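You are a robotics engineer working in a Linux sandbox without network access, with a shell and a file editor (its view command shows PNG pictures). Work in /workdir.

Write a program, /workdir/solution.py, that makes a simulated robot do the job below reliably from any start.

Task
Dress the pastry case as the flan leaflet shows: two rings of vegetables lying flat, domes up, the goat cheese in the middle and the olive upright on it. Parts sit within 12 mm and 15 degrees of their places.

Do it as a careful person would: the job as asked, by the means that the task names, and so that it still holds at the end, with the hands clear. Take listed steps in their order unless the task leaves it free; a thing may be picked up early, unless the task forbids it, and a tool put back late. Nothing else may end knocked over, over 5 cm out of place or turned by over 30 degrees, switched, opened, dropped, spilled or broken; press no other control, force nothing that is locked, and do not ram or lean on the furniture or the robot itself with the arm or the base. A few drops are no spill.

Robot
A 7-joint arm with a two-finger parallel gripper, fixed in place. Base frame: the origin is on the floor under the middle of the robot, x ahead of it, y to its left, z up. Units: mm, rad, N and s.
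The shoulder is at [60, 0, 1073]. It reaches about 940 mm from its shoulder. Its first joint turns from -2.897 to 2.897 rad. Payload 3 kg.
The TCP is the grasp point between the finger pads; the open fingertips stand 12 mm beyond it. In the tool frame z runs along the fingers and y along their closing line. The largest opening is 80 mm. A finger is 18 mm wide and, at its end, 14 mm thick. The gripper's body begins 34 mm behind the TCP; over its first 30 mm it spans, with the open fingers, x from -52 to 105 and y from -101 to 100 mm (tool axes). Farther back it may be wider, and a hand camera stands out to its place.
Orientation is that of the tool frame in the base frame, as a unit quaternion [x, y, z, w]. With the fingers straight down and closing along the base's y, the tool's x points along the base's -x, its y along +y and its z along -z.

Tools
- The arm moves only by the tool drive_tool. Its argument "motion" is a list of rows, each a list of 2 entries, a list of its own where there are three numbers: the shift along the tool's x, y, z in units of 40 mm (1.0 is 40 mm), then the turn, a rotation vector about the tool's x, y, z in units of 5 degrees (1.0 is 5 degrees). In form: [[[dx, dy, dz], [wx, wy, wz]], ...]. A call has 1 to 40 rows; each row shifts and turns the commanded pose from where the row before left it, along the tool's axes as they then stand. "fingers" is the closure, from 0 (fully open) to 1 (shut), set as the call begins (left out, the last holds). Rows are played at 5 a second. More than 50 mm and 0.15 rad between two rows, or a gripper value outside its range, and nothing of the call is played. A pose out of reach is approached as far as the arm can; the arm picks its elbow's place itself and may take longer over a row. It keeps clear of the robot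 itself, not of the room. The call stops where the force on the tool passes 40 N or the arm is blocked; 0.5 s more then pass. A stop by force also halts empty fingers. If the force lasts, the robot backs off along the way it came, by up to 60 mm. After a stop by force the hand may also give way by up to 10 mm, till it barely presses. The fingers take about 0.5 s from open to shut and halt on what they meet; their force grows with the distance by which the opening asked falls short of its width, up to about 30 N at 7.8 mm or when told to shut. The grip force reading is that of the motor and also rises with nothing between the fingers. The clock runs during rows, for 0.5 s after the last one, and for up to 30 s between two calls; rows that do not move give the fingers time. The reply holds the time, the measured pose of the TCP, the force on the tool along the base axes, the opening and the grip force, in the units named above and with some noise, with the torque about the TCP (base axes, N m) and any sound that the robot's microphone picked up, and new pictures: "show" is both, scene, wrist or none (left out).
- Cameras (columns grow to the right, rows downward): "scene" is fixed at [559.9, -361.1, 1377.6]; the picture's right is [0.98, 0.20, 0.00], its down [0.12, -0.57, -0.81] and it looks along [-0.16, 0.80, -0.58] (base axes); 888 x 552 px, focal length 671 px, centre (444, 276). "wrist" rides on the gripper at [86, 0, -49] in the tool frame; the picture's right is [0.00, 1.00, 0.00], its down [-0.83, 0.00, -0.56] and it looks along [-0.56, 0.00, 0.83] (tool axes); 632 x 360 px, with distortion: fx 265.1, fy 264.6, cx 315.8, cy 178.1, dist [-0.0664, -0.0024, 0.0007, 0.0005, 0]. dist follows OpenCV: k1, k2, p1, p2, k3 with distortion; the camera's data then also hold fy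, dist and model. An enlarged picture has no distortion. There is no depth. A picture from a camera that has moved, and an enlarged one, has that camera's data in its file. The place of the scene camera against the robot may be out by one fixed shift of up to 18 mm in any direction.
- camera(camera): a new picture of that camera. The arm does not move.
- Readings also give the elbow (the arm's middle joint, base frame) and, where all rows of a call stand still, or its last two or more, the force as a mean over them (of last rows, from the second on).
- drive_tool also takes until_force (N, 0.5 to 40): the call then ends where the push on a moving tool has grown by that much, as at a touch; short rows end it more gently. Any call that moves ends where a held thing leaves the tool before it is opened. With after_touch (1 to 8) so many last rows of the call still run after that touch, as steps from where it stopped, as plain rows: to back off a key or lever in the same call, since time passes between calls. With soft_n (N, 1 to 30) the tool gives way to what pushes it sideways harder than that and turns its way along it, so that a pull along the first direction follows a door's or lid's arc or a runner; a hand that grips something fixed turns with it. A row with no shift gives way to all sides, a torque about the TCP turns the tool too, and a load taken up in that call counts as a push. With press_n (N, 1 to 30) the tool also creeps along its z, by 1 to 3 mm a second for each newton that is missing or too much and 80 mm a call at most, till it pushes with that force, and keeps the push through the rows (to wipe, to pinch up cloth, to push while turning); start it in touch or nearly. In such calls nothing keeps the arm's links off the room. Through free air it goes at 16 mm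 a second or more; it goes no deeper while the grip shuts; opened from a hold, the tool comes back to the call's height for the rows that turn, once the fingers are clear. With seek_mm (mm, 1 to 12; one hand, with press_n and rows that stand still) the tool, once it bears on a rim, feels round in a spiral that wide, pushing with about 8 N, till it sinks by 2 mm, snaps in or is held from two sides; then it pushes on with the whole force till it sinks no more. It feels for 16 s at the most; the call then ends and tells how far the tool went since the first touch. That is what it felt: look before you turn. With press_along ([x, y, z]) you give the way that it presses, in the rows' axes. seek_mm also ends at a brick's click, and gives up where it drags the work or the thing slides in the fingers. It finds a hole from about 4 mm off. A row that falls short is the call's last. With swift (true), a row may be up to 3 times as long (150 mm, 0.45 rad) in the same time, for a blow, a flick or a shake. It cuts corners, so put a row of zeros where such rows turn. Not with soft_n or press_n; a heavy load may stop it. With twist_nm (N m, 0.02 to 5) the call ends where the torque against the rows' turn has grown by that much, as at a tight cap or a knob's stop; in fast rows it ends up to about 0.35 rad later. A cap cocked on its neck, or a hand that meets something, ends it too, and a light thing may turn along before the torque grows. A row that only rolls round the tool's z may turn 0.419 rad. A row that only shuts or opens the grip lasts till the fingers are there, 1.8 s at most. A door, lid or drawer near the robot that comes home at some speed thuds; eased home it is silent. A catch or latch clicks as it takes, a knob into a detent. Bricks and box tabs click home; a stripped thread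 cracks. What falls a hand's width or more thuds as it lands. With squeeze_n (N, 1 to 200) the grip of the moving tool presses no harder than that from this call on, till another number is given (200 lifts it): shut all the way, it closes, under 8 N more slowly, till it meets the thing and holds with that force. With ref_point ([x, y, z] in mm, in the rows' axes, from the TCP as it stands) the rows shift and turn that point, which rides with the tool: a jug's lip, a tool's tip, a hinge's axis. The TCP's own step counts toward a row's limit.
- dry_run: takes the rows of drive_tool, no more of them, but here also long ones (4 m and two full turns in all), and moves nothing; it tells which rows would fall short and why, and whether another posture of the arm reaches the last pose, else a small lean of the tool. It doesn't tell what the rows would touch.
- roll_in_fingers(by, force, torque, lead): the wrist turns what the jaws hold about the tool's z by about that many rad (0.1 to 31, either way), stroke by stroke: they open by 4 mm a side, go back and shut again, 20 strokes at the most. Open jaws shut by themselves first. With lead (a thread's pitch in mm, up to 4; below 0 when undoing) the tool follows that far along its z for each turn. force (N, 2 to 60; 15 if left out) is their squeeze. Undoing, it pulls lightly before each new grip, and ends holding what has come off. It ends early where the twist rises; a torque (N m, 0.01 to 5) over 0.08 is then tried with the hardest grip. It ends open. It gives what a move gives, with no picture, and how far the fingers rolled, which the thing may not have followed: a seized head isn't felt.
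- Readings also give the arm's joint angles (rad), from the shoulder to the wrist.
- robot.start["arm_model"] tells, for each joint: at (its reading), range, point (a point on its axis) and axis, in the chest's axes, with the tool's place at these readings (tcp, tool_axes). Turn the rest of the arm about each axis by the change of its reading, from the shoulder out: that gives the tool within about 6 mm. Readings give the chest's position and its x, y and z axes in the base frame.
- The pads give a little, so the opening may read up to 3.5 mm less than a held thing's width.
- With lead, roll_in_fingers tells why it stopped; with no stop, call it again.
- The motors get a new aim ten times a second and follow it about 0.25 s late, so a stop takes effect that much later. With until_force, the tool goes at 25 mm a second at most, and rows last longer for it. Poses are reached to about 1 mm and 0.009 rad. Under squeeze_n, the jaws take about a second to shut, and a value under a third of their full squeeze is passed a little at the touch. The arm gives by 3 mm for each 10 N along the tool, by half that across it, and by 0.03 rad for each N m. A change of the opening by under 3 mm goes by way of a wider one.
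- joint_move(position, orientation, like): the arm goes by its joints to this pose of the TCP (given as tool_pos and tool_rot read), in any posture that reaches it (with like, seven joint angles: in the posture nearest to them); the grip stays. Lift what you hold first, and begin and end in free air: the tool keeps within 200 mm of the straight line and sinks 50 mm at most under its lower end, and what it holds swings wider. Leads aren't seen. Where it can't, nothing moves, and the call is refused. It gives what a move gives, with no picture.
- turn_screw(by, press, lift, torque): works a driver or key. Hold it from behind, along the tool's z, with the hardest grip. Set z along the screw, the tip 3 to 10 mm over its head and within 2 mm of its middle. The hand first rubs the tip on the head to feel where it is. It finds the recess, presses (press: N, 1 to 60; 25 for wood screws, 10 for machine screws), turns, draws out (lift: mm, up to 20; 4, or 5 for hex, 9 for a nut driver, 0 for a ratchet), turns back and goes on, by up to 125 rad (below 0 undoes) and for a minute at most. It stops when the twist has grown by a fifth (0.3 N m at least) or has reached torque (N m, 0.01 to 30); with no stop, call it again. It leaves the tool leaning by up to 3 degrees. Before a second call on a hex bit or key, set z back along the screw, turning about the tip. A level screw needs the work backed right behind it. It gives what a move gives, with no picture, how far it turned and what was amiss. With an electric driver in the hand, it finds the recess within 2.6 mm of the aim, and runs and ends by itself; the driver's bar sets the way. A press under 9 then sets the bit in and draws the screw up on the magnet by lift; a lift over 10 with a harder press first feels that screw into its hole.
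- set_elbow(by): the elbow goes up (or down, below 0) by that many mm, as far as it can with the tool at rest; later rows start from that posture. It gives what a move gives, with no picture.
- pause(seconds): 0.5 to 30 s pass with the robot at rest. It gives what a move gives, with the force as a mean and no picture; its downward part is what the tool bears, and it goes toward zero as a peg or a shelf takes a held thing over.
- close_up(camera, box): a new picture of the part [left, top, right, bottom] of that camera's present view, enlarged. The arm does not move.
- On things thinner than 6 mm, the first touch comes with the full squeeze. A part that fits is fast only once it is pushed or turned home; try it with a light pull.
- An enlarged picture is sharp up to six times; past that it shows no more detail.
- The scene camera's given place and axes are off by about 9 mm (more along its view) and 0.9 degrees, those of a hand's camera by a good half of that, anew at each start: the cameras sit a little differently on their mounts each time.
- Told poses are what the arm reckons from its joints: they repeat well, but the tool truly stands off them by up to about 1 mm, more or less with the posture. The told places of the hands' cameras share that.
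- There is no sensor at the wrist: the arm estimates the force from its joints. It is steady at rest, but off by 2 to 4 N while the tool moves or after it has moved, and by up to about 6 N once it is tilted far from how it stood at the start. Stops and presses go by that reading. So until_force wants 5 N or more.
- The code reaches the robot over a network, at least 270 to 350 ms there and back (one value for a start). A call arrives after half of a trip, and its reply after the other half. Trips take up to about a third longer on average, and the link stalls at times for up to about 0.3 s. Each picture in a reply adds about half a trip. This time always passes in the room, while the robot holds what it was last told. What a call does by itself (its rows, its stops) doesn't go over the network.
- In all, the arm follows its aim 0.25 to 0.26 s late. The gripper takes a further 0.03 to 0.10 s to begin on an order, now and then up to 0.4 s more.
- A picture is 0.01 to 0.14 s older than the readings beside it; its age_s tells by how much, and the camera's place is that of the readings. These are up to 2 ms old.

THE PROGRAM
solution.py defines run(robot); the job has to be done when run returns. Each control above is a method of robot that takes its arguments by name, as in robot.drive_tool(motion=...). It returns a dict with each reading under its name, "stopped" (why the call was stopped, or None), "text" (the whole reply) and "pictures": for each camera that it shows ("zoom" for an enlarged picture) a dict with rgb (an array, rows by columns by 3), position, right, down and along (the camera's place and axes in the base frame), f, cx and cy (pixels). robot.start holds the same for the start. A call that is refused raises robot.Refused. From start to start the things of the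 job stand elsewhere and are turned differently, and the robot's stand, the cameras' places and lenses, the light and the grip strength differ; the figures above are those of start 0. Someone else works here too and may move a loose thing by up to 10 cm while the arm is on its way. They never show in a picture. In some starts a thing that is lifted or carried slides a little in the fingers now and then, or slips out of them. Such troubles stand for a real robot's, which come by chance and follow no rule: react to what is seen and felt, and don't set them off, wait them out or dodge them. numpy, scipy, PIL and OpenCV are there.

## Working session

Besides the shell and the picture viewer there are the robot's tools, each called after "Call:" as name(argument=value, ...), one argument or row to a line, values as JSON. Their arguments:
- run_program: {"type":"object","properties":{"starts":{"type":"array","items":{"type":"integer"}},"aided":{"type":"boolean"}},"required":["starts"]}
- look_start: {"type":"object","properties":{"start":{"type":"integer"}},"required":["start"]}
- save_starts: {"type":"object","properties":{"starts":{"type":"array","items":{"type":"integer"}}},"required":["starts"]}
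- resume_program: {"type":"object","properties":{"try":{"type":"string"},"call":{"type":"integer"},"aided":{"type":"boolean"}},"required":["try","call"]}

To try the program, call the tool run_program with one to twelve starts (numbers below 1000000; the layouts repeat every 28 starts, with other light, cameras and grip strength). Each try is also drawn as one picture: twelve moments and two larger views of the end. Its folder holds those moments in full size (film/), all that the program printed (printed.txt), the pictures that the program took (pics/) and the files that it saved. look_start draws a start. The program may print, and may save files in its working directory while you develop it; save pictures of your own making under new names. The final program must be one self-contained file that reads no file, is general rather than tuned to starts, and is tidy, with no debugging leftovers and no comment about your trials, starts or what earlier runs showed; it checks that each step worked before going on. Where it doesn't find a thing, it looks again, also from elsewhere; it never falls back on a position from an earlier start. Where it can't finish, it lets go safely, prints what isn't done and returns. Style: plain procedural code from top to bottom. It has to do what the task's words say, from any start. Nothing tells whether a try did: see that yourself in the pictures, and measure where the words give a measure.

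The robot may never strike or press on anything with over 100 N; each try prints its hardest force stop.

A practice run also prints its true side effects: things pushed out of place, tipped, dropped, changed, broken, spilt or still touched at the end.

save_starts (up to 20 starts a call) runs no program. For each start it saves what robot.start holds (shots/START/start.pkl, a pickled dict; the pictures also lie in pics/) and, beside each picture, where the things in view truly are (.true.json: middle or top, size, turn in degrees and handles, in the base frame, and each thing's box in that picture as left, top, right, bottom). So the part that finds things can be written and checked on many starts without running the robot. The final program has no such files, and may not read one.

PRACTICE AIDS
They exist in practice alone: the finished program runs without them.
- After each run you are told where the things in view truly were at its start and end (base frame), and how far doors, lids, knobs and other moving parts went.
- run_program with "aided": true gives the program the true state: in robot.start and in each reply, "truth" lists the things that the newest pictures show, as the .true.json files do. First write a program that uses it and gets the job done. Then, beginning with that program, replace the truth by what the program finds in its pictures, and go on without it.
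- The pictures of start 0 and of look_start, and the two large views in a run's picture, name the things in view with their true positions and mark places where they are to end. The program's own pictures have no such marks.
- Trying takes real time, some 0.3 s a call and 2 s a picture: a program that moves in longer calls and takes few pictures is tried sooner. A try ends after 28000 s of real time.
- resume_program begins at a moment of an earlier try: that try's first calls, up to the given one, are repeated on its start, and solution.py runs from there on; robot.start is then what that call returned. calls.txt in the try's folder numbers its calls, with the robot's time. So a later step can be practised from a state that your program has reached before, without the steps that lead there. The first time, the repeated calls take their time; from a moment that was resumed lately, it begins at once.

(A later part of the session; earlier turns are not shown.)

```bash
cd /workdir/work && wc -l p*.py x_debug.py && cat build.sh && cat p1_head.py p8_main.py
```

```text
  152 p1_head.py
  239 p2_see.py
   86 p3_cal.py
   95 p4_room.py
  162 p5_parts.py
  161 p6_arm.py
  113 p7_plan.py
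  407 p8_main.py
    1 prof.py
   27 x_debug.py
 1443 total
#!/bin/bash
cd /workdir/work
if [ "$1" = final ]; then cat p[0-9]_*.py | grep -v '#D$' > ../solution.py; else cat p[0-9]_*.py x_debug.py > ../solution.py; fi
python -c "import ast;ast.parse(open('/workdir/solution.py').read())"; wc -l ../solution.py
"""Dress the pastry case as the flan leaflet shows. Lengths are in mm, angles in rad."""
import cv2
import numpy as np
from scipy import ndimage, optimize
from scipy.spatial.transform import Rotation

UP = np.array([0.0, 0.0, 1.0])

# ---------------------------------------------------------------- the things

# The leaflet's steps: kind, ring radius, angles in degrees (90 is the far side).
RECIPE = [("tomato", 96.0, (0, 90, 180, 270)),
          ("courgette", 96.0, (30, 120, 210, 300)),
          ("aubergine", 96.0, (60, 150, 240, 330)),
          ("onion", 49.5, (90, 210, 330)),
          ("mushroom", 49.5, (30, 150, 270)),
          ("cheese", 0.0, (0,)),
          ("olive", 0.0, (0,))]
COUNT = {kind: len(angles) for kind, _, angles in RECIPE}
# The inner ring is laid a little wide, so that the fingers can bring the cheese in.
FINGER_ROOM = {"onion": 2.5, "mushroom": 2.5}
DOMES = ("tomato", "mushroom")


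def disc(radius, height):
    return np.array([(radius - 0.9, 0), (radius, 0.9), (radius, height - 0.9), (radius - 0.9, height)])


def dome(radius, height, skirt):
    t = np.linspace(0, 1.5, 9)
    return np.vstack([(radius, 0), np.c_[radius * np.cos(t), skirt + (height - skirt) * np.sin(t)]])


# Every part is a solid of revolution: (radius, height) pairs from its underside up. The case is its rim.
PROFILE = {"tomato": dome(20, 21, 4), "courgette": disc(19, 17), "aubergine": disc(20, 17),
           "onion": disc(17, 17), "mushroom": dome(17, 18, 3), "cheese": disc(20, 16),
           "olive": np.array([(5.0, 0), (8.5, 5), (8.5, 15), (5.0, 20)]),
           "case": np.array([(134.0, 0.0)])}
RADIUS = {kind: p[:, 0].max() for kind, p in PROFILE.items()}
HEIGHT = {kind: p[:, 1].max() for kind, p in PROFILE.items()}
FACE_RADIUS = {"courgette": 17.3, "aubergine": 18.2, "onion": 16.0, "cheese": 19.7}
# Sheen makes a thing look smaller than it is, by this much all round.
SHEEN = {"tomato": 0.45, "courgette": 0.35, "aubergine": 0.45, "onion": 0.65, "cheese": 0.3, "olive": 0.7}
# The mix of brightness, redness and blueness in which a thing, or its cut face, stands out from what is round it.
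CONTRAST = {"tomato": (0, 0.8, 0), "courgette": (-0.35, -1.3, -0.8), "aubergine": (-0.6, 0.8, 0.6),
            "onion": (-0.25, 1.0, 0.8), "mushroom": (-0.6, 1.4, 1.2), "cheese": (-0.3, -0.7, 2.0),
            "olive": (-0.4, 0, 0.2), "case": (0.3, -3.0, -1.6)}
FACE_CONTRAST = {"courgette": (0.8, 0, 0), "aubergine": (0.8, 0, 0), "onion": (0.6, 0, 0.6),
                 "cheese": (0.7, -0.5, 1.2)}
# The redness and blueness of the table's wood, by which each camera's colour cast is evened out.
WOOD = np.array([0.255, -0.38])
CASE_WALL = np.array([(118.0, -26.0), (137.0, -26.0), (137.0, 0.0), (127.5, 0.0)])
RIM_OVER_FILLING = 17.0
FILLING_OVER_BOARD = 9.0
BOARD_SIZE = (857.0, 327.0)
BOARD_THICKNESS = 12.0
LEAFLET_WIDTH = 426.0
LEAFLET_LEAN = np.radians(30)

# ---------------------------------------------------------------- the robot

SHOULDER = np.array([60.0, 0.0, 1073.0])
UPPER_ARM, FOREARM = 326.6, 392.8
CAMERA_AT = np.array([86.0, 0.2, -49.2])
CAMERA_AXES = np.array([[0, 1, 0], [-0.8269, 0, -0.5623], [-0.5623, 0, 0.8269]])
FINGERTIP = 12.0
STILL = [[0, 0, 0], [0, 0, 0]]
SQUEEZE = 4.0
TOUCH = 7.0


# ---------------------------------------------------------------- geometry

def unit(v):
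    return v / (np.linalg.norm(v, axis=-1, keepdims=True) + 1e-12)


def turn(rotvec):
    return Rotation.from_rotvec(rotvec).as_matrix()


def heading(angle):
    return np.stack([np.cos(angle), np.sin(angle), np.zeros_like(angle)], -1)


def bearing(v):
    return np.arctan2(v[..., 1], v[..., 0])


def wrap(angle):
    return (angle + np.pi) % (2 * np.pi) - np.pi


def length(v):
    return np.linalg.norm(v, axis=-1)


def combinations(*choices):
    """Every combination of the choices, as one flat array for each."""
    return [column.ravel() for column in np.meshgrid(*choices, indexing="ij")]


def angle_between(a, b):
    return np.arccos(np.clip(np.sum(a * b, axis=-1), -1, 1))


def ramp(x, low, high):
    return np.clip((x - low) / (high - low), 0, 1)


def across(axis):
    """Two unit vectors square to the axis and to each other."""
    x, y, z = axis * (1 if axis[2] >= 0 else -1)
    return np.array([[1 - x * x / (1 + z), -x * y / (1 + z), -x], [-x * y / (1 + z), 1 - y * y / (1 + z), -y]])


def part(kind, centre, axis=UP):
    return {"kind": kind, "centre": np.array(centre, float), "axis": np.array(axis, float), "score": 0.0}


def surface(thing, count=48):
    """Points on the rings of a thing's profile."""
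    profile = PROFILE[thing["kind"]]
    t = np.arange(count) * 2 * np.pi / count
    ring = np.c_[np.cos(t), np.sin(t)] @ across(thing["axis"])
    lift = (profile[:, 1] - HEIGHT[thing["kind"]] / 2)[:, None, None] * thing["axis"]
    return (thing["centre"] + profile[:, 0, None, None] * ring + lift).reshape(-1, 3)


def solid_distance(points, centre, axis, section):
    """Distance from a solid of revolution with this convex, anticlockwise section; below 0 inside."""
    along = (points - centre) @ axis
    radial = np.sqrt(np.maximum(np.sum((points - centre) ** 2, axis=-1) - along ** 2, 0))
    normals = unit(np.roll(section, -1, axis=0) - section)[:, ::-1] * [1, -1]
    return np.max(np.stack([radial, along], -1) @ normals.T - np.sum(normals * section, axis=1), axis=-1)


def thing_distance(points, thing):
    profile = PROFILE[thing["kind"]] - [0, HEIGHT[thing["kind"]] / 2]
    section = np.vstack([(-9, profile[0, 1]), profile, (-9, profile[-1, 1])])
    return solid_distance(points, thing["centre"], thing["axis"], section)


def overlap(a, b):
    """Whether two parts would take up the same room."""
    def core(thing):
        return np.vstack([thing["centre"], 0.4 * thing["centre"] + 0.6 * surface(thing, 12)])

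    return length(a["centre"] - b["centre"]) < 36 and min(
        thing_distance(core(a), b).min(), thing_distance(core(b), a).min()) < -1.0




# ---------------------------------------------------------------- getting to know the table

def rough_case(job):
    """Find the case roughly with the scene camera, or else by sweeping the hand camera round."""
    heights = np.arange(600, 920, 20)

    def search(view):
        balance([view])
        return spot_case([view], np.zeros(3), 1100, heights)

    best = search(make_view(job["robot"].start["pictures"]["scene"]))
    tcp, frame = pose(job)
    level = max(tcp[2], SHOULDER[2] + 30)
    drive(job, [(np.append(tcp[:2], level), frame)], fingers=0.0)
    for angle in bearing(tcp) + np.array([0.0, 0.6, -0.6, 1.2, -1.2]):
        if best[0] > 0.75:
            break
        drive(job, [(heading(angle) * 480 + level * UP, hand(angle, 0.2))])
        views = [snap(job), make_view(job["robot"].camera(camera="scene")["pictures"]["scene"])]
        best = max(best, *map(search, views), key=lambda found: found[0])
    return best[1] if best[0] > 0.45 else None


def overview(job, centre, swing):
    """Four views of the table from well above everything on it."""
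    out = bearing(centre) + swing
    views = []
    for along, back, yaw, pitch in ((0, -80, 0.0, 0.3), (-170, -80, 0.15, 0.25), (0, 40, 0.0, 0.0), (170, -80, -0.15, 0.25)):
        frame = hand(out + yaw, pitch)
        tcp = centre + back * heading(out) + along * heading(out - np.pi / 2) + 330 * UP
        while strain(tcp, frame) > 0.5 and length(tcp[:2]) > 300:
            tcp -= 10 * heading(bearing(tcp))
        drive(job, [(tcp, frame)])
        views.append(snap(job))
    return views


def map_table(job, views, filling):
    """Settle the case, the board and the leaflet; tell whether all three were seen."""
    job["case"] = fit(views, part("case", filling + RIM_OVER_FILLING * UP), [25, 12, 6, 4], LEVEL)
    centre = job["case"]["centre"] - (RIM_OVER_FILLING + FILLING_OVER_BOARD) * UP
    board = find_board(views, centre, bearing(centre) - np.pi / 2, np.radians(np.arange(-45, 46)), 4.0)
    job["board"] = find_board(views, board["centre"], board["angle"], np.radians(np.arange(-1.5, 1.6, 0.25)), 1.5)
    job["leaflet"] = find_leaflet(views, job["board"])
    note("table", show(job["case"]), job["board"]["centre"], job["board"]["half"] * 2, "%.2f %.3f leaflet %.2f" % (np.degrees(job["board"]["angle"]), job["board"]["score"], job["leaflet"]["score"]))  #D
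    return job["board"]["score"] > 0.012 and job["leaflet"]["score"] > 0.3


def facing(job):
    """The direction in which someone at the table faces it."""
    return job["board"]["angle"] + np.pi / 2


def survey(job, variant=0):
    """Views that cover the board and the table round it; each variant looks from other angles."""
    board = job["board"]
    swing, slant = 0.5 * ((variant + 1) % 3 - 1), 0.3 + 0.25 * (variant % 2)
    return [look(job, board["centre"] + np.array([along, back, 0]) @ board["axes"], 260, facing(job) + yaw + swing, slant, 0.1)
            for along, back, yaw in ((-350, -100, 1.4), (-330, 110, 0.4), (-110, 170, 0.0), (110, 170, 0.0), (350, 110, -0.4),
                                     (370, -100, -1.2), (220, -170, 0.0), (0, -170, 0.0), (-220, -170, 0.0))]


def feel_board(job):
    """Touch a bare spot of the board lightly with the fingertips; by how much it is higher than it looked, or None."""
    spot = free_spots(job, 70)[0]
    frame = hand(bearing(spot))
    take_stock(job, [look(job, spot, 170, bearing(spot), 0.4)], spot, (75, 75))
    if any(length((thing["centre"] - spot)[:2]) < 50 for thing in job["things"]):
        return None
    set_fingers(job, 10.0)
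    level = spot + FINGERTIP * UP
    travel(job, level + 30 * UP, frame)
    drive(job, [(level + 6 * UP, frame)], 3.0, until_force=TOUCH)
    drive(job, [(level - 7 * UP, frame)], 0.4, until_force=TOUCH)
    rise = pose(job)[0][2] - level[2] if job["reading"]["stopped"] else None
    note("felt", spot, rise, job["reading"]["force"], job["reading"]["text"][:200])  #D
    withdraw(job, 10.0)
    return rise if rise is not None and abs(rise) < 6 else None


def take_full_stock(job, views):
    board = job["board"]
    take_stock(job, views, board["centre"] + 35 * board["axes"][1], board["half"] + [110, 80])
    note("stock", *map(show, sorted(job["things"], key=lambda t: t["kind"])))  #D


def get_bearings(job):
    """Find the case, the board and the leaflet, calibrate the hand camera and list the parts."""
    for swing in (0.0, 0.3, -0.3):
        centre = rough_case(job)
        if centre is None:
            return False
        high = overview(job, centre, swing)
        job["gains"] = job["gains"] * balance(high)
        centre = spot_case(high, centre, 250, centre[2] + np.arange(-90, 60, 8))[1]
        if centre is None or not map_table(job, high, centre - 20 * UP):
            continue
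        for retry in (0.0, 0.2):
            filling = job["case"]["centre"] - RIM_OVER_FILLING * UP
            close = [look(job, filling, height, facing(job) + yaw + retry, slant, pitch) for height, yaw, slant, pitch in
                     ((300, 0.0, 0.0, 0.3), (140, -1.4, 0.5, 0.0), (170, -0.5, -0.2, 0.45), (230, 0.4, 0.65, -0.2), (140, 1.6, 0.5, 0.0))]
            calibration = calibrate(close, filling)
            if calibration:
                break
            find_case(job)
        else:
            continue
        solution, pairs = calibration
        set_mount(job, high + close, solution)
        views = high + close + survey(job)
        take_full_stock(job, views)
        flat = [thing for thing in job["things"] if tilt(thing) < 0.01]
        pairs += match_parts(views, flat, solution[6])
        rise = feel_board(job)
        solution[6] += rise or 0.0
        set_mount(job, views, solve_mount(pairs, solution, 1.0, rise is not None)[0])
        take_full_stock(job, views)
        check_case(job)
        return True
    return False


def set_mount(job, views, solution):
    """Adopt a solution for the camera's mount and the filling's height."""
    job["mount"] = solution[:6]
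    note("mount", solution[:3], solution[3:6] * 1000, solution[6:])  #D
    for view in views:
        aim_view(view, job["mount"])
    rise = solution[6] + RIM_OVER_FILLING - job["case"]["centre"][2]
    for thing in job["things"]:
        thing["centre"] = thing["centre"] + rise * UP
    map_table(job, views, np.append(job["case"]["centre"][:2], solution[6]))


def find_case(job):
    """Look down on the case and follow it if it has moved; return the last view."""
    for height, swing in ((250, 0.0), (330, 0.5), (330, -0.8)):
        case = job["case"]
        view = look(job, case["centre"] - RIM_OVER_FILLING * UP, height, lean_and_yaw(*pose(job))[1] + swing, 0.17, 0.3)
        found = fit([view], case, [8, 5, 4], LEVEL)
        if found["score"] < 0.7:
            spot = spot_case([view], case["centre"], 320, case["centre"][2:])[1]
            moved = fit([view], case if spot is None else part("case", spot), [25, 12, 6, 4], LEVEL)
            found = moved if moved["score"] > found["score"] + 0.1 else found
        shift = found["centre"] - case["centre"]
        note("case", show(found), shift)  #D
        if found["score"] > 0.5:
            job["case"] = dict(found, centre=case["centre"] + shift * (0.3 if length(shift) < 3 else 1.0))
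            if length(shift) < 10:
                break
            for thing in job["things"]:
                if length(thing["centre"] - case["centre"]) < CASE_WALL[0, 0]:
                    thing["centre"] = thing["centre"] + shift
    return view


def check_case(job, sides=0):
    """Look at the case from above, and from the sides too till every part in it has shown clearly."""
    views = [find_case(job)]
    inside = [thing for thing in job["things"] if in_case(job, thing["centre"])]
    doubtful = [thing for thing in inside if not shows(views[0], thing)]
    yaw = lean_and_yaw(*pose(job))[1]
    for yaw in sorted(facing(job) + np.array([-1.0, 0.2, 1.4]), key=lambda side: abs(side - yaw)):
        if not doubtful and len(views) > sides:
            break
        views.append(look(job, job["case"]["centre"], 170, yaw, 0.5))
        doubtful = [thing for thing in doubtful if not shows(views[-1], thing)]
    take_stock(job, views, job["case"]["centre"], (135, 135))
    for thing in job["things"]:
        for old in inside:
            if length(thing["centre"] - old["centre"]) < 3 and max(tilt(thing), tilt(old)) < 0.01:
                thing["centre"] = 0.6 * old["centre"] + 0.4 * thing["centre"]
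    note("in case", len(views), *map(show, doubtful), "|", *[show(t) for t in job["things"] if in_case(job, t["centre"]) and (t["score"] < SURE[t["kind"]] - 0.15 or tilt(t) > 0.01)], len(job["things"]))  #D


def search_round(job, spot):
    """Look about a spot from three sides for parts that have moved."""
    spot = np.append(spot[:2], ground(job, spot))
    check_case(job)
    take_stock(job, [look(job, spot, 240, facing(job) + yaw, 0.3, 0.15) for yaw in (-1.0, 0.3, 1.6)], spot, (160, 160))
    note("searched", spot, *[show(t) for t in job["things"] if length(t["centre"] - spot) < 200], len(job["things"]))  #D


# ---------------------------------------------------------------- moving one part

def case_unmoved(job, views):
    """Whether the rim, as far as these views show it, is where it is thought to be."""
    found = fit(views, job["case"], [4], LEVEL)
    return found["score"] > 0.38 or sum(len(find_edges(view, job["case"], 4)[0]) for view in views) < 14


def holding(job, held):
    return held["span"] * 0.7 < job["reading"]["width"] < held["span"] + 5


def carry_level(job, held):
    """The height of the TCP at which the held part just clears the case and what lies in it."""
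    return job["case"]["centre"][2] + 11 + abs(held["centre"][2]) + 0.5 * HEIGHT[held["kind"]] + (
        0.5 * RADIUS[held["kind"]] * max(abs(held["axis"][0]), length(pose(job)[1][:2, 2])))


def measure_held(job, view, held):
    """How the part sits between the pads, in the tool's frame, as the hand camera shows it."""
    tcp, frame = view["tool"]
    # The olive is too round to show how it is turned.
    swivel = frame[:, 1] * (held["kind"] != "olive")
    freedom = np.array([[*2 * frame[:, 0], 0, 0, 0], [*2.5 * frame[:, 2], 0, 0, 0], [0, 0, 0, *0.12 * swivel]])
    expected = dict(held, centre=tcp + frame @ held["centre"], axis=frame @ held["axis"])
    sight = unit(expected["centre"] - view["place"])
    agreement = fit([view], expected, [3, 2, 2], np.array([[*2.2 * sight, 0, 0, 0]]))["score"]
    starts = [dict(expected, axis=turn(angle * swivel) @ expected["axis"]) for angle in (0.0, -0.35, 0.35)]
    found = max((fit([view], start, [8, 5, 4, 3, 2, 2], freedom) for start in starts), key=lambda f: f["score"])
    # One picture tells little about the distance along the line of sight.
    centre = found["centre"] - 0.7 * sight * (sight @ (found["centre"] - expected["centre"]))
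    seen = dict(found, centre=(centre - tcp) @ frame, axis=found["axis"] @ frame)
    note("held %.2f -> %.2f" % (agreement, found["score"]), held["centre"], seen["centre"] - held["centre"], "turn %.0f" % np.degrees(np.cross(held["axis"], seen["axis"])[1]))  #D
    return seen if found["score"] > max(1.5 * agreement, 0.35) else held


def approach(job, thing):
    """Look at the part from two sides and hover over it; the part as now seen and the grip for it, or None."""
    kind, spot = thing["kind"], thing["centre"]
    grip = plan_grip(job, thing)
    yaw = lean_and_yaw(*grip["pose"])[1] if grip else facing(job)
    side = yaw - np.sign(yaw - bearing(spot) - np.pi / 4) * 1.2
    views = [look(job, spot, 150, side, 0.45, 0.1)]
    if kind in ("cheese", "olive") or not shows(views[0], thing):
        views.append(look(job, spot, 150, side + 0.6, 0.1, 0.1))
    hover = None
    for _ in range(4):
        if not case_unmoved(job, views[-1:]):
            check_case(job)
            return None
        if hover and fit(views[-1:], thing, [4, 2.5, 2], LEVEL)["score"] < 0.3:
            job["failed"].append((*grip["pose"], 3.0))
            views = views[-1:]
        take_stock(job, views, spot, (75, 75))
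        thing = nearest(job, kind, spot, 25)
        if thing is None:
            if sum(other["kind"] == kind for other in job["things"]) < COUNT[kind]:
                search_round(job, spot)
            return None
        grip = plan_grip(job, thing, grip and grip["pose"])
        if grip is None:
            return None
        tcp, frame = grip["pose"]
        if hover and length(tcp + 55 * UP - hover[0]) < 12 and np.sum(frame * hover[1]) > 2.9:
            return thing, grip
        hover = (tcp + 55 * UP, frame)
        if not travel(job, *hover):
            job["failed"].append((tcp, frame, 10.0))
        views.append(snap(job))
    return None


def pick_up(job, thing, grip):
    """Grip the part and lift it; how it sits in the hand, or None if it is not there."""
    tcp, frame = grip["pose"]
    set_fingers(job, grip["width"])
    arrived = (drive(job, [(tcp - 16 * frame[:, 2] + 14 * UP, frame)], 20.0)
               and drive(job, [(tcp - 16 * frame[:, 2], frame), (tcp, frame)], 5.0, until_force=TOUCH))
    now, axes = pose(job)
    held = dict(thing, centre=(thing["centre"] - now) @ axes * [1, 0, 1], axis=thing["axis"] @ axes, span=grip["span"])
    held["axis"] = unit(held["axis"] * ([0, 1, 0] if abs(held["axis"][1]) > 0.7 else [1, 0, 1]))
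    if arrived:
        set_fingers(job, 0.0, squeeze_n=SQUEEZE)
        note("shut", job["reading"]["width"], job["reading"]["grip_force"], job["reading"]["force"])  #D
    if not (arrived and holding(job, held)):
        job["failed"].append((tcp, frame, 4.0 if arrived else 8.0))
        withdraw(job, grip["width"])
        return None
    job["things"] = without(job["things"], thing)
    drive(job, [(np.append(now[:2], max(carry_level(job, held), now[2] + 25)), axes)], 14.0)
    return measure_held(job, snap(job), held) if holding(job, held) else None


def withdraw(job, width):
    """Open the fingers this far, lift them clear and open them fully."""
    set_fingers(job, width)
    tcp, frame = pose(job)
    drive(job, [(tcp + 12 * UP, frame), (tcp + 42 * UP, frame)], 10.0)
    set_fingers(job, 80.0)


def set_down(job, held, choose):
    """Carry the held part to where choose plans it and let go; tell whether it got there in the hand."""
    plan = choose(job, held)
    for _ in range(4):
        if plan is None:
            break
        tcp, frame = plan["pose"]
        level = max(carry_level(job, held), tcp[2] + 12)
        arrived = travel(job, np.append(tcp[:2], level), frame, level)
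        if not holding(job, held):
            return False
        view = snap(job)
        seen = measure_held(job, view, held)
        if not case_unmoved(job, [view]):
            check_case(job)
        elif seen is held and arrived:
            break
        held, plan = seen, choose(job, seen)
    if not holding(job, held):
        return False
    if plan is None:
        tcp, frame = pose(job)
        plan = {"pose": (np.append(tcp[:2], ground(job, tcp) + 20), frame), "width": held["span"] + 4, "foot": None}
    drive(job, [plan["pose"]], 5.0, until_force=TOUCH)
    note("down", pose(job)[0] - plan["pose"][0], job["reading"]["force"], job["reading"]["width"])  #D
    if not holding(job, held):
        return False
    if pose(job)[0][2] > plan["pose"][0][2] + 7 and choose is not plan_parking:
        return set_down(job, held, plan_parking)
    if plan["foot"] is not None:
        job["things"].append(flat_at(held["kind"], plan["foot"], plan["foot"][2]))
    withdraw(job, plan["width"])
    return True


# ---------------------------------------------------------------- the recipe

def places(job):
    """Every place in the leaflet's order: the kind, the spot under it, and the spot to aim for."""
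    filling = job["case"]["centre"] - RIM_OVER_FILLING * UP
    result = []
    for kind, radius, angles in RECIPE:
        foot = filling + (HEIGHT["cheese"] * UP if kind == "olive" else 0.0)
        for way in heading(job["board"]["angle"] + np.radians(angles)):
            result.append((kind, foot + radius * way, foot + (radius + FINGER_ROOM.get(kind, 0.0)) * way))
    return result


def occupant(job, kind, foot):
    """The part that sits properly at this place, if there is one."""
    thing = nearest(job, kind, foot + HEIGHT[kind] / 2 * UP, 9.5)
    return thing if thing and tilt(thing) < 0.17 else None


def fill_place(job, index, tries):
    """One attempt at bringing a part to the place with this number."""
    kind, _, aim = places(job)[index]
    settled = [occupant(job, *place[:2]) for place in places(job)]
    spare = [thing for thing in without(job["things"], *settled) if thing["kind"] == kind]
    if not spare or tries % 4 == 3:
        set_fingers(job, 80.0)
        check_case(job)
        take_full_stock(job, survey(job, 0.5 * (tries % 3 - 1)))
        return
    thing = min(spare, key=lambda thing: length(thing["centre"] - aim) * (length(thing["centre"] - aim) > 60) + 150 * sum(
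        length(thing["centre"] - place) < 30 for place, _, _ in job["failed"]))
    chosen = approach(job, thing)
    if chosen is None:
        job["failed"].append((thing["centre"], np.eye(3), 0.0))
        return

    def choose(job, held):
        plan = plan_release(job, held, places(job)[index][2], 0.0 if kind == "olive" else 6.0, 9)
        square = abs(held["axis"][0]) < 0.12
        if plan and abs(held["axis"][1]) < 0.7 and plan["lift"] < 4 and plan["gap"] > (-1.5 if square else 2.0) and (
                kind != "olive" or abs(held["axis"][0]) < 0.4):
            return plan
        return plan_parking(job, held)

    held = pick_up(job, *chosen)
    if held and set_down(job, held, choose):
        check_case(job)
    else:
        spot = pose(job)[0]
        note("LOST OR MISSED", spot, job["reading"]["width"])  #D
        travel(job, spot + 30 * UP, pose(job)[1])
        set_fingers(job, 80.0)
        search_round(job, spot)


def dress(job):
    """Fill the places in order till a close look finds them all filled; return the numbers of those that are not."""
    tries = np.zeros(sum(COUNT.values()), int)
    checked = False
    while True:
        empty = [i for i, (kind, foot, _) in enumerate(places(job)) if occupant(job, kind, foot) is None]
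        todo = [i for i in empty if tries[i] < 12]
        if todo:
            note("=== place", todo[0], places(job)[todo[0]][0], "try", tries[todo[0]], "clock", job["reading"]["clock"], job=job)  #D
            fill_place(job, todo[0], tries[todo[0]])
            tries[todo[0]] += 1
        elif checked:
            return empty
        else:
            check_case(job, 3)
            note("final", *["%s %.1f" % (show(occupant(job, k, f)), length((occupant(job, k, f)["centre"] - f)[:2])) for k, f, _ in places(job) if occupant(job, k, f)])  #D
        checked = not todo


def run(robot):
    job = {"robot": robot, "reading": robot.start, "mount": np.zeros(6), "gains": np.ones(3), "things": [], "failed": []}
    if not get_bearings(job):
        print("Not done: the case, the board or the leaflet could not be made out; nothing was touched.")
        return
    empty = dress(job)
    centre = job["case"]["centre"]
    travel(job, centre - 180 * heading(facing(job)) + 260 * UP, hand(facing(job)))
    if empty:
        print("Not done: no part sits properly at the place of:", ", ".join(places(job)[i][0] for i in empty))
    else:
        print("The flan is dressed.")
```

```bash
cd /workdir/work && cat p6_arm.py p7_plan.py
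```

```text
# ---------------------------------------------------------------- the hand and its room to move

def hand(yaw, pitch=0.0):
    """Tool axes as columns: the camera looks out along yaw, and pitch swings it upward."""
    yaw, pitch = np.broadcast_arrays(yaw, pitch)
    return Rotation.from_euler("ZY", np.stack([yaw, pitch + np.pi], -1)).as_matrix()


def lean_and_yaw(tcp, frame):
    """The hand's lean from straight down, its yaw, and the last joint's turn from the middle of its range."""
    lean = unit(np.cross(-UP, frame[..., 2])) * angle_between(-UP, frame[..., 2])[..., None]
    middle = bearing(tcp - SHOULDER) + np.pi / 4
    twist = wrap(bearing(Rotation.from_rotvec(-lean).apply(-frame[..., 0])) - middle)
    return lean, middle + twist, twist


def wrist(tcp, frame):
    """The centres of the arm's last two joints."""
    last = tcp - 207 * frame[..., 2]
    return last, last + 88 * unit(np.cross(frame[..., 2], np.cross(SHOULDER - last, frame[..., 2])))


def strain(tcp, frame):
    """0 for an easy pose, rising to 1 at the limit of the arm's reach or of its last two joints."""
    reach = wrist(tcp, frame)[1] - SHOULDER
    span = length(reach)
    droop = np.arccos(np.clip((span ** 2 + FOREARM ** 2 - UPPER_ARM ** 2) / (2 * span * FOREARM), -1, 1))
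    forearm = np.arcsin(reach[..., 2] / span) - droop
    pointing = np.arctan2(frame[..., 2, 2], np.sum(frame[..., 2] * heading(bearing(reach)), axis=-1))
    return np.max([ramp(span, 680, 712), ramp(wrap(pointing - forearm), 0.1, 0.33),
                   ramp(abs(lean_and_yaw(tcp, frame)[2]), 2.1, 2.55)], axis=0)


def hand_points(tcp, frame, width):
    """Points on the hand for each of several poses, and the room that each point needs."""
    tips = [(x, y, z) for z, xs in ((12, (-5.5, 0, 5.5)), (10.5, (-8, 8)), (7, (-9, -4, 4, 9)), (1, (-9, 0, 9)))
            for x in xs for y in (0, 5, 10, 15)]
    shanks = [(x, y, z) for z, ys in ((-6, (0, 15)), (-15, (8, 21)), (-24, (14, 26))) for x in (-9, 9) for y in ys]
    fingers = np.array(tips + shanks, float)
    body = [(x, y, -37) for x in (-20, 20) for y in np.linspace(-101, 101, 11)]
    body += [(x, y, z) for x, z in ((-27, -100), (27, -100)) for y in (-101, 101)]
    body += [(x, y, z) for x, z in ((-54, -46), (-54, -85), (98, -49), (113, -71), (76, -64)) for y in (-14, 0, 14)]
    spread = np.broadcast_to(width, len(tcp))[:, None, None] / 2 * np.array([0, 1, 0])
    local = np.concatenate([fingers + spread, (fingers + spread) * [1, -1, 1], body + 0 * spread], axis=1)
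    joints = np.stack([tcp - 125 * frame[..., 2], *wrist(tcp, frame)], axis=1)
    points = np.concatenate([tcp[:, None] + local @ frame.transpose(0, 2, 1), joints], axis=1)
    return points, np.concatenate([np.zeros(2 * len(fingers)), np.full(len(body), 2.0), [48, 62, 66]])


def upright_distance(job, points):
    """Distance from the leaflet and from whatever may stand beyond the table's ends."""
    board, leaflet = job["board"], job["leaflet"]
    distance = board["half"][0] + 200 - abs((points - board["centre"]) @ board["axes"][0])
    offset = points - leaflet["foot"]
    face = UP * np.sin(LEAFLET_LEAN) - heading(leaflet["angle"] + np.pi / 2) * np.cos(LEAFLET_LEAN)
    beside = abs(offset @ heading(leaflet["angle"])) - LEAFLET_WIDTH / 2 - 20
    return np.minimum(distance, np.max([offset @ face, beside, offset[..., 2] - 275], axis=0) - 12)


def clearance(job, points, needs, things, most):
    """For each set of points, the least height over the ground and the least gap to anything else, up to most."""
    needs = np.broadcast_to(needs, points.shape[:2])
    over = points[..., 2] - ground(job, points, 3.0) - needs
    gap = np.minimum(upright_distance(job, points) - needs, most)
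    low = over < most + 45
    spots = points[low]
    if len(spots):
        nearest = solid_distance(spots, job["case"]["centre"], UP, CASE_WALL)
        for thing in things:
            close = np.all(abs(spots[:, :2] - thing["centre"][:2]) < 25 + most + needs[low, None], axis=1)
            nearest[close] = np.minimum(nearest[close], thing_distance(spots[close], thing))
        gap[low] = np.minimum(gap[low], nearest - needs[low])
    return over.min(axis=1), gap.min(axis=1)


# ---------------------------------------------------------------- moving

def pose(job):
    return np.array(job["reading"]["tool_pos"], float), Rotation.from_quat(job["reading"]["tool_rot"]).as_matrix()


def path(poses, step):
    """Poses in small steps through the given ones, never turning the last joint across its stop."""
    places, frames = [poses[0][0]], [poses[0][1]]
    for start, end in zip(poses, poses[1:]):
        (lean, yaw, _), (next_lean, next_yaw, _) = lean_and_yaw(*start), lean_and_yaw(*end)
        rows = max(length(end[0] - start[0]) / step, np.hypot(length(next_lean - lean), next_yaw - yaw) / 0.125)
        for t in np.linspace(0, 1, int(np.ceil(rows - 1e-6)) + 1)[1:]:
            places.append(start[0] + t * (end[0] - start[0]))
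            frames.append(turn(lean + t * (next_lean - lean)) @ hand(yaw + t * (next_yaw - yaw)))
    return np.array(places), np.array(frames)


def drive(job, poses, step=45.0, **options):
    """Move through the poses; tell whether the hand arrived."""
    places, frames = path([pose(job)] + poses, step)
    if len(places) == 1:
        return True
    shifts = np.einsum("nij,ni->nj", frames[:-1], np.diff(places, axis=0)) / 40
    turns = Rotation.from_matrix(frames[:-1].transpose(0, 2, 1) @ frames[1:]).as_rotvec(degrees=True) / 5
    rows = np.stack([shifts, turns], axis=1).tolist() + [STILL]
    for first in range(0, len(rows), 40):
        job["reading"] = job["robot"].drive_tool(motion=rows[first:first + 40], **options)
        if job["reading"]["stopped"]:
            break
    tcp, frame = pose(job)
    note("drive", len(rows), tcp - places[-1], job["reading"]["stopped"]) if job["reading"]["stopped"] or length(tcp - places[-1]) > 2 else 0  #D
    return length(tcp - places[-1]) < 3.0 and Rotation.from_matrix(frame.T @ frames[-1]).magnitude() < 0.04


def set_fingers(job, width, **options):
    job["reading"] = job["robot"].drive_tool(motion=[STILL] * 2, fingers=float(np.clip(1 - width / 80, 0, 1)), **options)


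def travel(job, tcp, frame, level=None):
    """Rise to a level above the things, cross over by a way that clears the leaflet, and sink to the pose."""
    start, now = pose(job)
    if level is None:
        level = job["board"]["centre"][2] + 75
    ends = [(np.append(place[:2], max(place[2], level)), axes) for place, axes in ((start, now), (tcp, frame))]
    routes = []
    for back, up in ((0, 0), (0, 30), (50, 0), (100, 20), (160, 60), (220, 150)):
        detour = [(place - back * heading(bearing(place)) + up * UP, axes) for place, axes in ends]
        route = [ends[0], *(detour if back or up else ()), ends[1]]
        places, frames = path(route, 20.0)
        points, needs = hand_points(places, frames, job["reading"]["width"])
        room = np.min(clearance(job, points, needs, job["things"], 8.0))
        overreach = np.any(strain(places, frames)[1:-1] >= 1)
        routes.append((min(room, 6.0) - 3 * overreach - (back + up) / 200, route))
        if routes[-1][0] >= 6.0:
            break
    return drive(job, max(routes, key=lambda entry: entry[0])[1] + [(tcp, frame)])


def snap(job):
    """A view from the hand camera."""
    picture = job["robot"].camera(camera="wrist")["pictures"]["wrist"]
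    frame = Rotation.from_matrix(np.array([picture["right"], picture["down"], picture["along"]]).T @ CAMERA_AXES).as_matrix()
    view = make_view(picture, (picture["position"] - frame @ CAMERA_AT, frame), job["reading"]["width"])
    view["rgb"] *= job["gains"]
    aim_view(view, job["mount"])
    if "leaflet" in job:
        view["job"] = job
    return view


def look(job, spot, height, yaw, slant=0.0, pitch=0.0):
    """View a spot from this height, as nearly as the arm can with this yaw, pitch and slant of the sight line."""
    yaws, pitches, aims = combinations(yaw + np.arange(-12, 12) * np.pi / 12, pitch + np.arange(-4, 5) * 0.15,
                                       np.arange(0.2, 0.7, 0.075))
    frames = hand(yaws, pitches)
    sight = heading(yaws) * np.sin(aims - pitches)[:, None] - UP * np.cos(aims - pitches)[:, None]
    places = spot + sight * height / sight[:, 2:] - frames @ CAMERA_AT
    cost = (0.5 * abs(wrap(yaws - yaw)) + abs(pitches - pitch) + 1.5 * abs(aims - pitches - slant)
            + 0.5 * strain(places, frames) + 9 * (strain(places, frames) > 0.8))
    room = np.min(clearance(job, *hand_points(places, frames, 80.0), job["things"], 20.0), axis=0)
    best = np.argmin(cost - room / 4)
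    travel(job, places[best], frames[best])
    return snap(job)


# ---------------------------------------------------------------- choosing how to grip and how to set down

def yaw_change(job, places, frames):
    return abs(lean_and_yaw(places, frames)[1] - lean_and_yaw(*pose(job))[1])


def grips(thing):
    """Ways to take a part between the pads: tool axes, the point on the pads' middle line, its width there, a cost."""
    kind, axis = thing["kind"], thing["axis"]
    lying = kind not in DOMES and tilt(thing) > 1.0
    frames, pads, spans, costs = [], [], [], []
    for top in (axis, -axis) if lying else (axis * np.sign(axis[2]),):
        spins, pitches = combinations(bearing(top) + np.radians(np.arange(0, 360, 180 if lying else 7.5)),
                                      np.radians(np.arange(-60, 61, 2.5) if lying else np.arange(-72, 73, 8)))
        height = 8.0 if kind in DOMES else HEIGHT[kind] / 2 if lying else 11.5
        frames.append(turn(unit(np.cross(UP, top)) * angle_between(UP, top)) @ hand(spins, pitches))
        pads.append(np.tile(thing["centre"] + top * (height - HEIGHT[kind] / 2), (len(spins), 1)))
        spans.append(np.full(len(spins), 2 * RADIUS[kind]))
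        costs.append(abs(pitches) * np.where(pitches < 0, 11.0, 8.0))
    if lying:
        yaws, pitches = combinations(bearing(axis) + np.array([-0.5, 0.5]) * np.pi, np.radians(np.arange(-40, 41, 10)))
        frames.append(hand(yaws, pitches))
        pads.append(np.tile(thing["centre"], (len(yaws), 1)))
        spans.append(np.full(len(yaws), HEIGHT[kind]))
        costs.append(14.0 + 5 * abs(pitches))
    return map(np.concatenate, (frames, pads, spans, costs))


def plan_grip(job, thing, like=None):
    """The best pose and opening for taking the part, or None; like is a pose to keep near to."""
    centred = best_grip(job, thing, like, (0.0,))
    if centred and centred["cost"] < 3.0:
        return centred
    return min(filter(None, (centred, best_grip(job, thing, like, (-4.0, 4.0)))), key=lambda grip: grip["cost"], default=None)


def best_grip(job, thing, like, offsets):
    """The best of the grips that have the part this far off the pads' middle line, or None."""
    frames, pads, spans, costs = grips(thing)
    index, depths, gaps, offsets = combinations(np.arange(len(frames)), (2.0, 3.5, 5.0), (6.0, 3.5, 1.8), offsets)
    depths = depths + (0.0 if thing["kind"] in DOMES else 1.0)
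    frames, spans, costs = frames[index], spans[index], costs[index]
    places = pads[index] - (FINGERTIP - depths)[:, None] * frames[..., 2] - offsets[:, None] * frames[..., 0]
    effort = strain(places, frames)
    costs += 3 * effort + 4 * abs(frames[:, 2, 1]) - 0.8 * gaps + abs(offsets) + 0.3 * yaw_change(job, places, frames)
    costs += 0.5 * abs(depths - (5.0 if thing["kind"] in DOMES else 6.0 if thing["kind"] == "olive" else 3.0))
    for place, frame, penalty in job["failed"] + ([(*like, -1.5)] if like else []):
        costs += penalty * (length(places - place) < 25) * (np.einsum("nij,ij->n", frames, frame) > 2.9)
    able = np.flatnonzero((effort < 1) & (frames[:, 2, 2] < -0.5))
    if not len(able):
        return None
    places, frames, spans, gaps, costs = (column[able] for column in (places, frames, spans, gaps, costs))
    over, gap = clearance(job, *hand_points(places, frames, spans + 2 * gaps), without(job["things"], thing), 6.0)
    costs += 3 * np.maximum(2.8 - over, 0) + 1.2 * (6.0 - gap) + 3 * np.maximum(2.0 - gap, 0)
    costs[(over < 1.2) | (gap < -1.0)] = np.inf
    best = costs.argmin()
    if np.isinf(costs[best]):
        return None
    note("grip", show(thing), "cost %.1f over %.1f gap %.1f open %.1f" % (costs[best], over[best], gap[best], gaps[best]), show_pose(places[best], frames[best]))  #D
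    return {"pose": (places[best], frames[best]), "span": spans[best], "width": spans[best] + 2 * gaps[best],
            "cost": costs[best]}


def plan_release(job, held, spot, leeway, slant):
    """The best pose for setting the held part down on the spot, within leeway of it and slant of flat."""
    kind, axis = held["kind"], held["axis"] * -np.sign(held["axis"][2] + 1e-9)
    flat = 0.0 if abs(axis[1]) > 0.7 else np.arctan2(axis[0], -axis[2])
    eased = np.unique(np.minimum(np.radians(np.arange(0, slant + 1, 3)), abs(flat)))
    steps = np.arange(-3, 4) * leeway / 3 if leeway else [0.0]
    yaws, slants, along, aside = combinations(np.radians(np.arange(0, 360, 5)), eased, steps, steps)
    frames = hand(yaws, flat - np.sign(flat) * slants)
    upness = abs((frames @ axis)[:, 2:])
    sag = np.max(PROFILE[kind][:, 0] * np.sqrt(1 - np.minimum(upness, 1) ** 2)
                 - (PROFILE[kind][:, 1] - HEIGHT[kind] / 2) * upness, axis=1)
    centres = spot + np.c_[along, aside, sag + 1.0]
    places = centres - frames @ held["centre"]
    effort, miss = strain(places, frames), np.hypot(along, aside)
    able = np.flatnonzero((effort < 1) & (miss <= 1.05 * leeway))
    if not len(able):
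        return None
    places, frames, centres, slants, effort, miss = (c[able] for c in (places, frames, centres, slants, effort, miss))
    width = max(job["reading"]["width"] + 3.6, held["span"] + (8.0 if kind == "olive" else 2.4))
    beside = [thing for thing in job["things"] if thing["centre"][2] > spot[2] - 5]
    over, gap = clearance(job, *hand_points(places, frames, width), beside, 5.0)
    rim = centres[:, None] + RADIUS[kind] * heading(np.arange(24) * np.pi / 12) - (HEIGHT[kind] / 2 - 2) * UP
    room = clearance(job, rim, 0.0, beside, 3.0)[1]
    lift = np.maximum(2.0 - over, 0)
    costs = (0.3 * miss + 0.03 * miss ** 2 - 1.0 * gap - 1.5 * np.minimum(gap, 2.5) - 1.2 * room + 14 * slants
             + 1.5 * lift + 2 * effort + 0.25 * yaw_change(job, places, frames))
    best = costs.argmin()
    note("release", "cost %.1f gap %.1f room %.1f miss %.1f lift %.1f flat %.0f slant %.0f" % (costs[best], gap[best], room[best], miss[best], lift[best], np.degrees(flat), np.degrees(slants[best])), show_pose(places[best], frames[best]))  #D
    return {"pose": (places[best] + lift[best] * UP, frames[best]), "width": width, "cost": costs[best],
            "gap": min(gap[best], room[best]), "lift": lift[best], "foot": centres[best] * [1, 1, 0] + spot[2] * UP}


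def free_spots(job, room_wanted):
    """Spots on the board within easy reach, those with the most room round them and near the hand first."""
    board = job["board"]
    spots = plane(board["centre"], board["angle"], board["half"] - 50, 20.0).reshape(-1, 3)
    room = np.min([length((spots - job["case"]["centre"])[:, :2]) - 137]
                  + [length((spots - thing["centre"])[:, :2]) - 20 for thing in job["things"]], axis=0)
    merit = (np.minimum(room, room_wanted) - 0.05 * length(spots - pose(job)[0])
             - 0.4 * np.maximum(abs(length(spots[:, :2] - SHOULDER[:2]) - 560) - 90, 0))
    return spots[np.argsort(-merit)]


def plan_parking(job, held):
    """Where to lay the held part on the board so that it can be gripped afresh."""
    room, slant = (130, 18) if held["kind"] == "olive" else (70, 36)
    plans = [plan_release(job, held, spot, 0.0, slant) for spot in free_spots(job, room)[:16:3]]
    return min(filter(None, plans), key=lambda plan: round(plan["cost"]), default=None)
```

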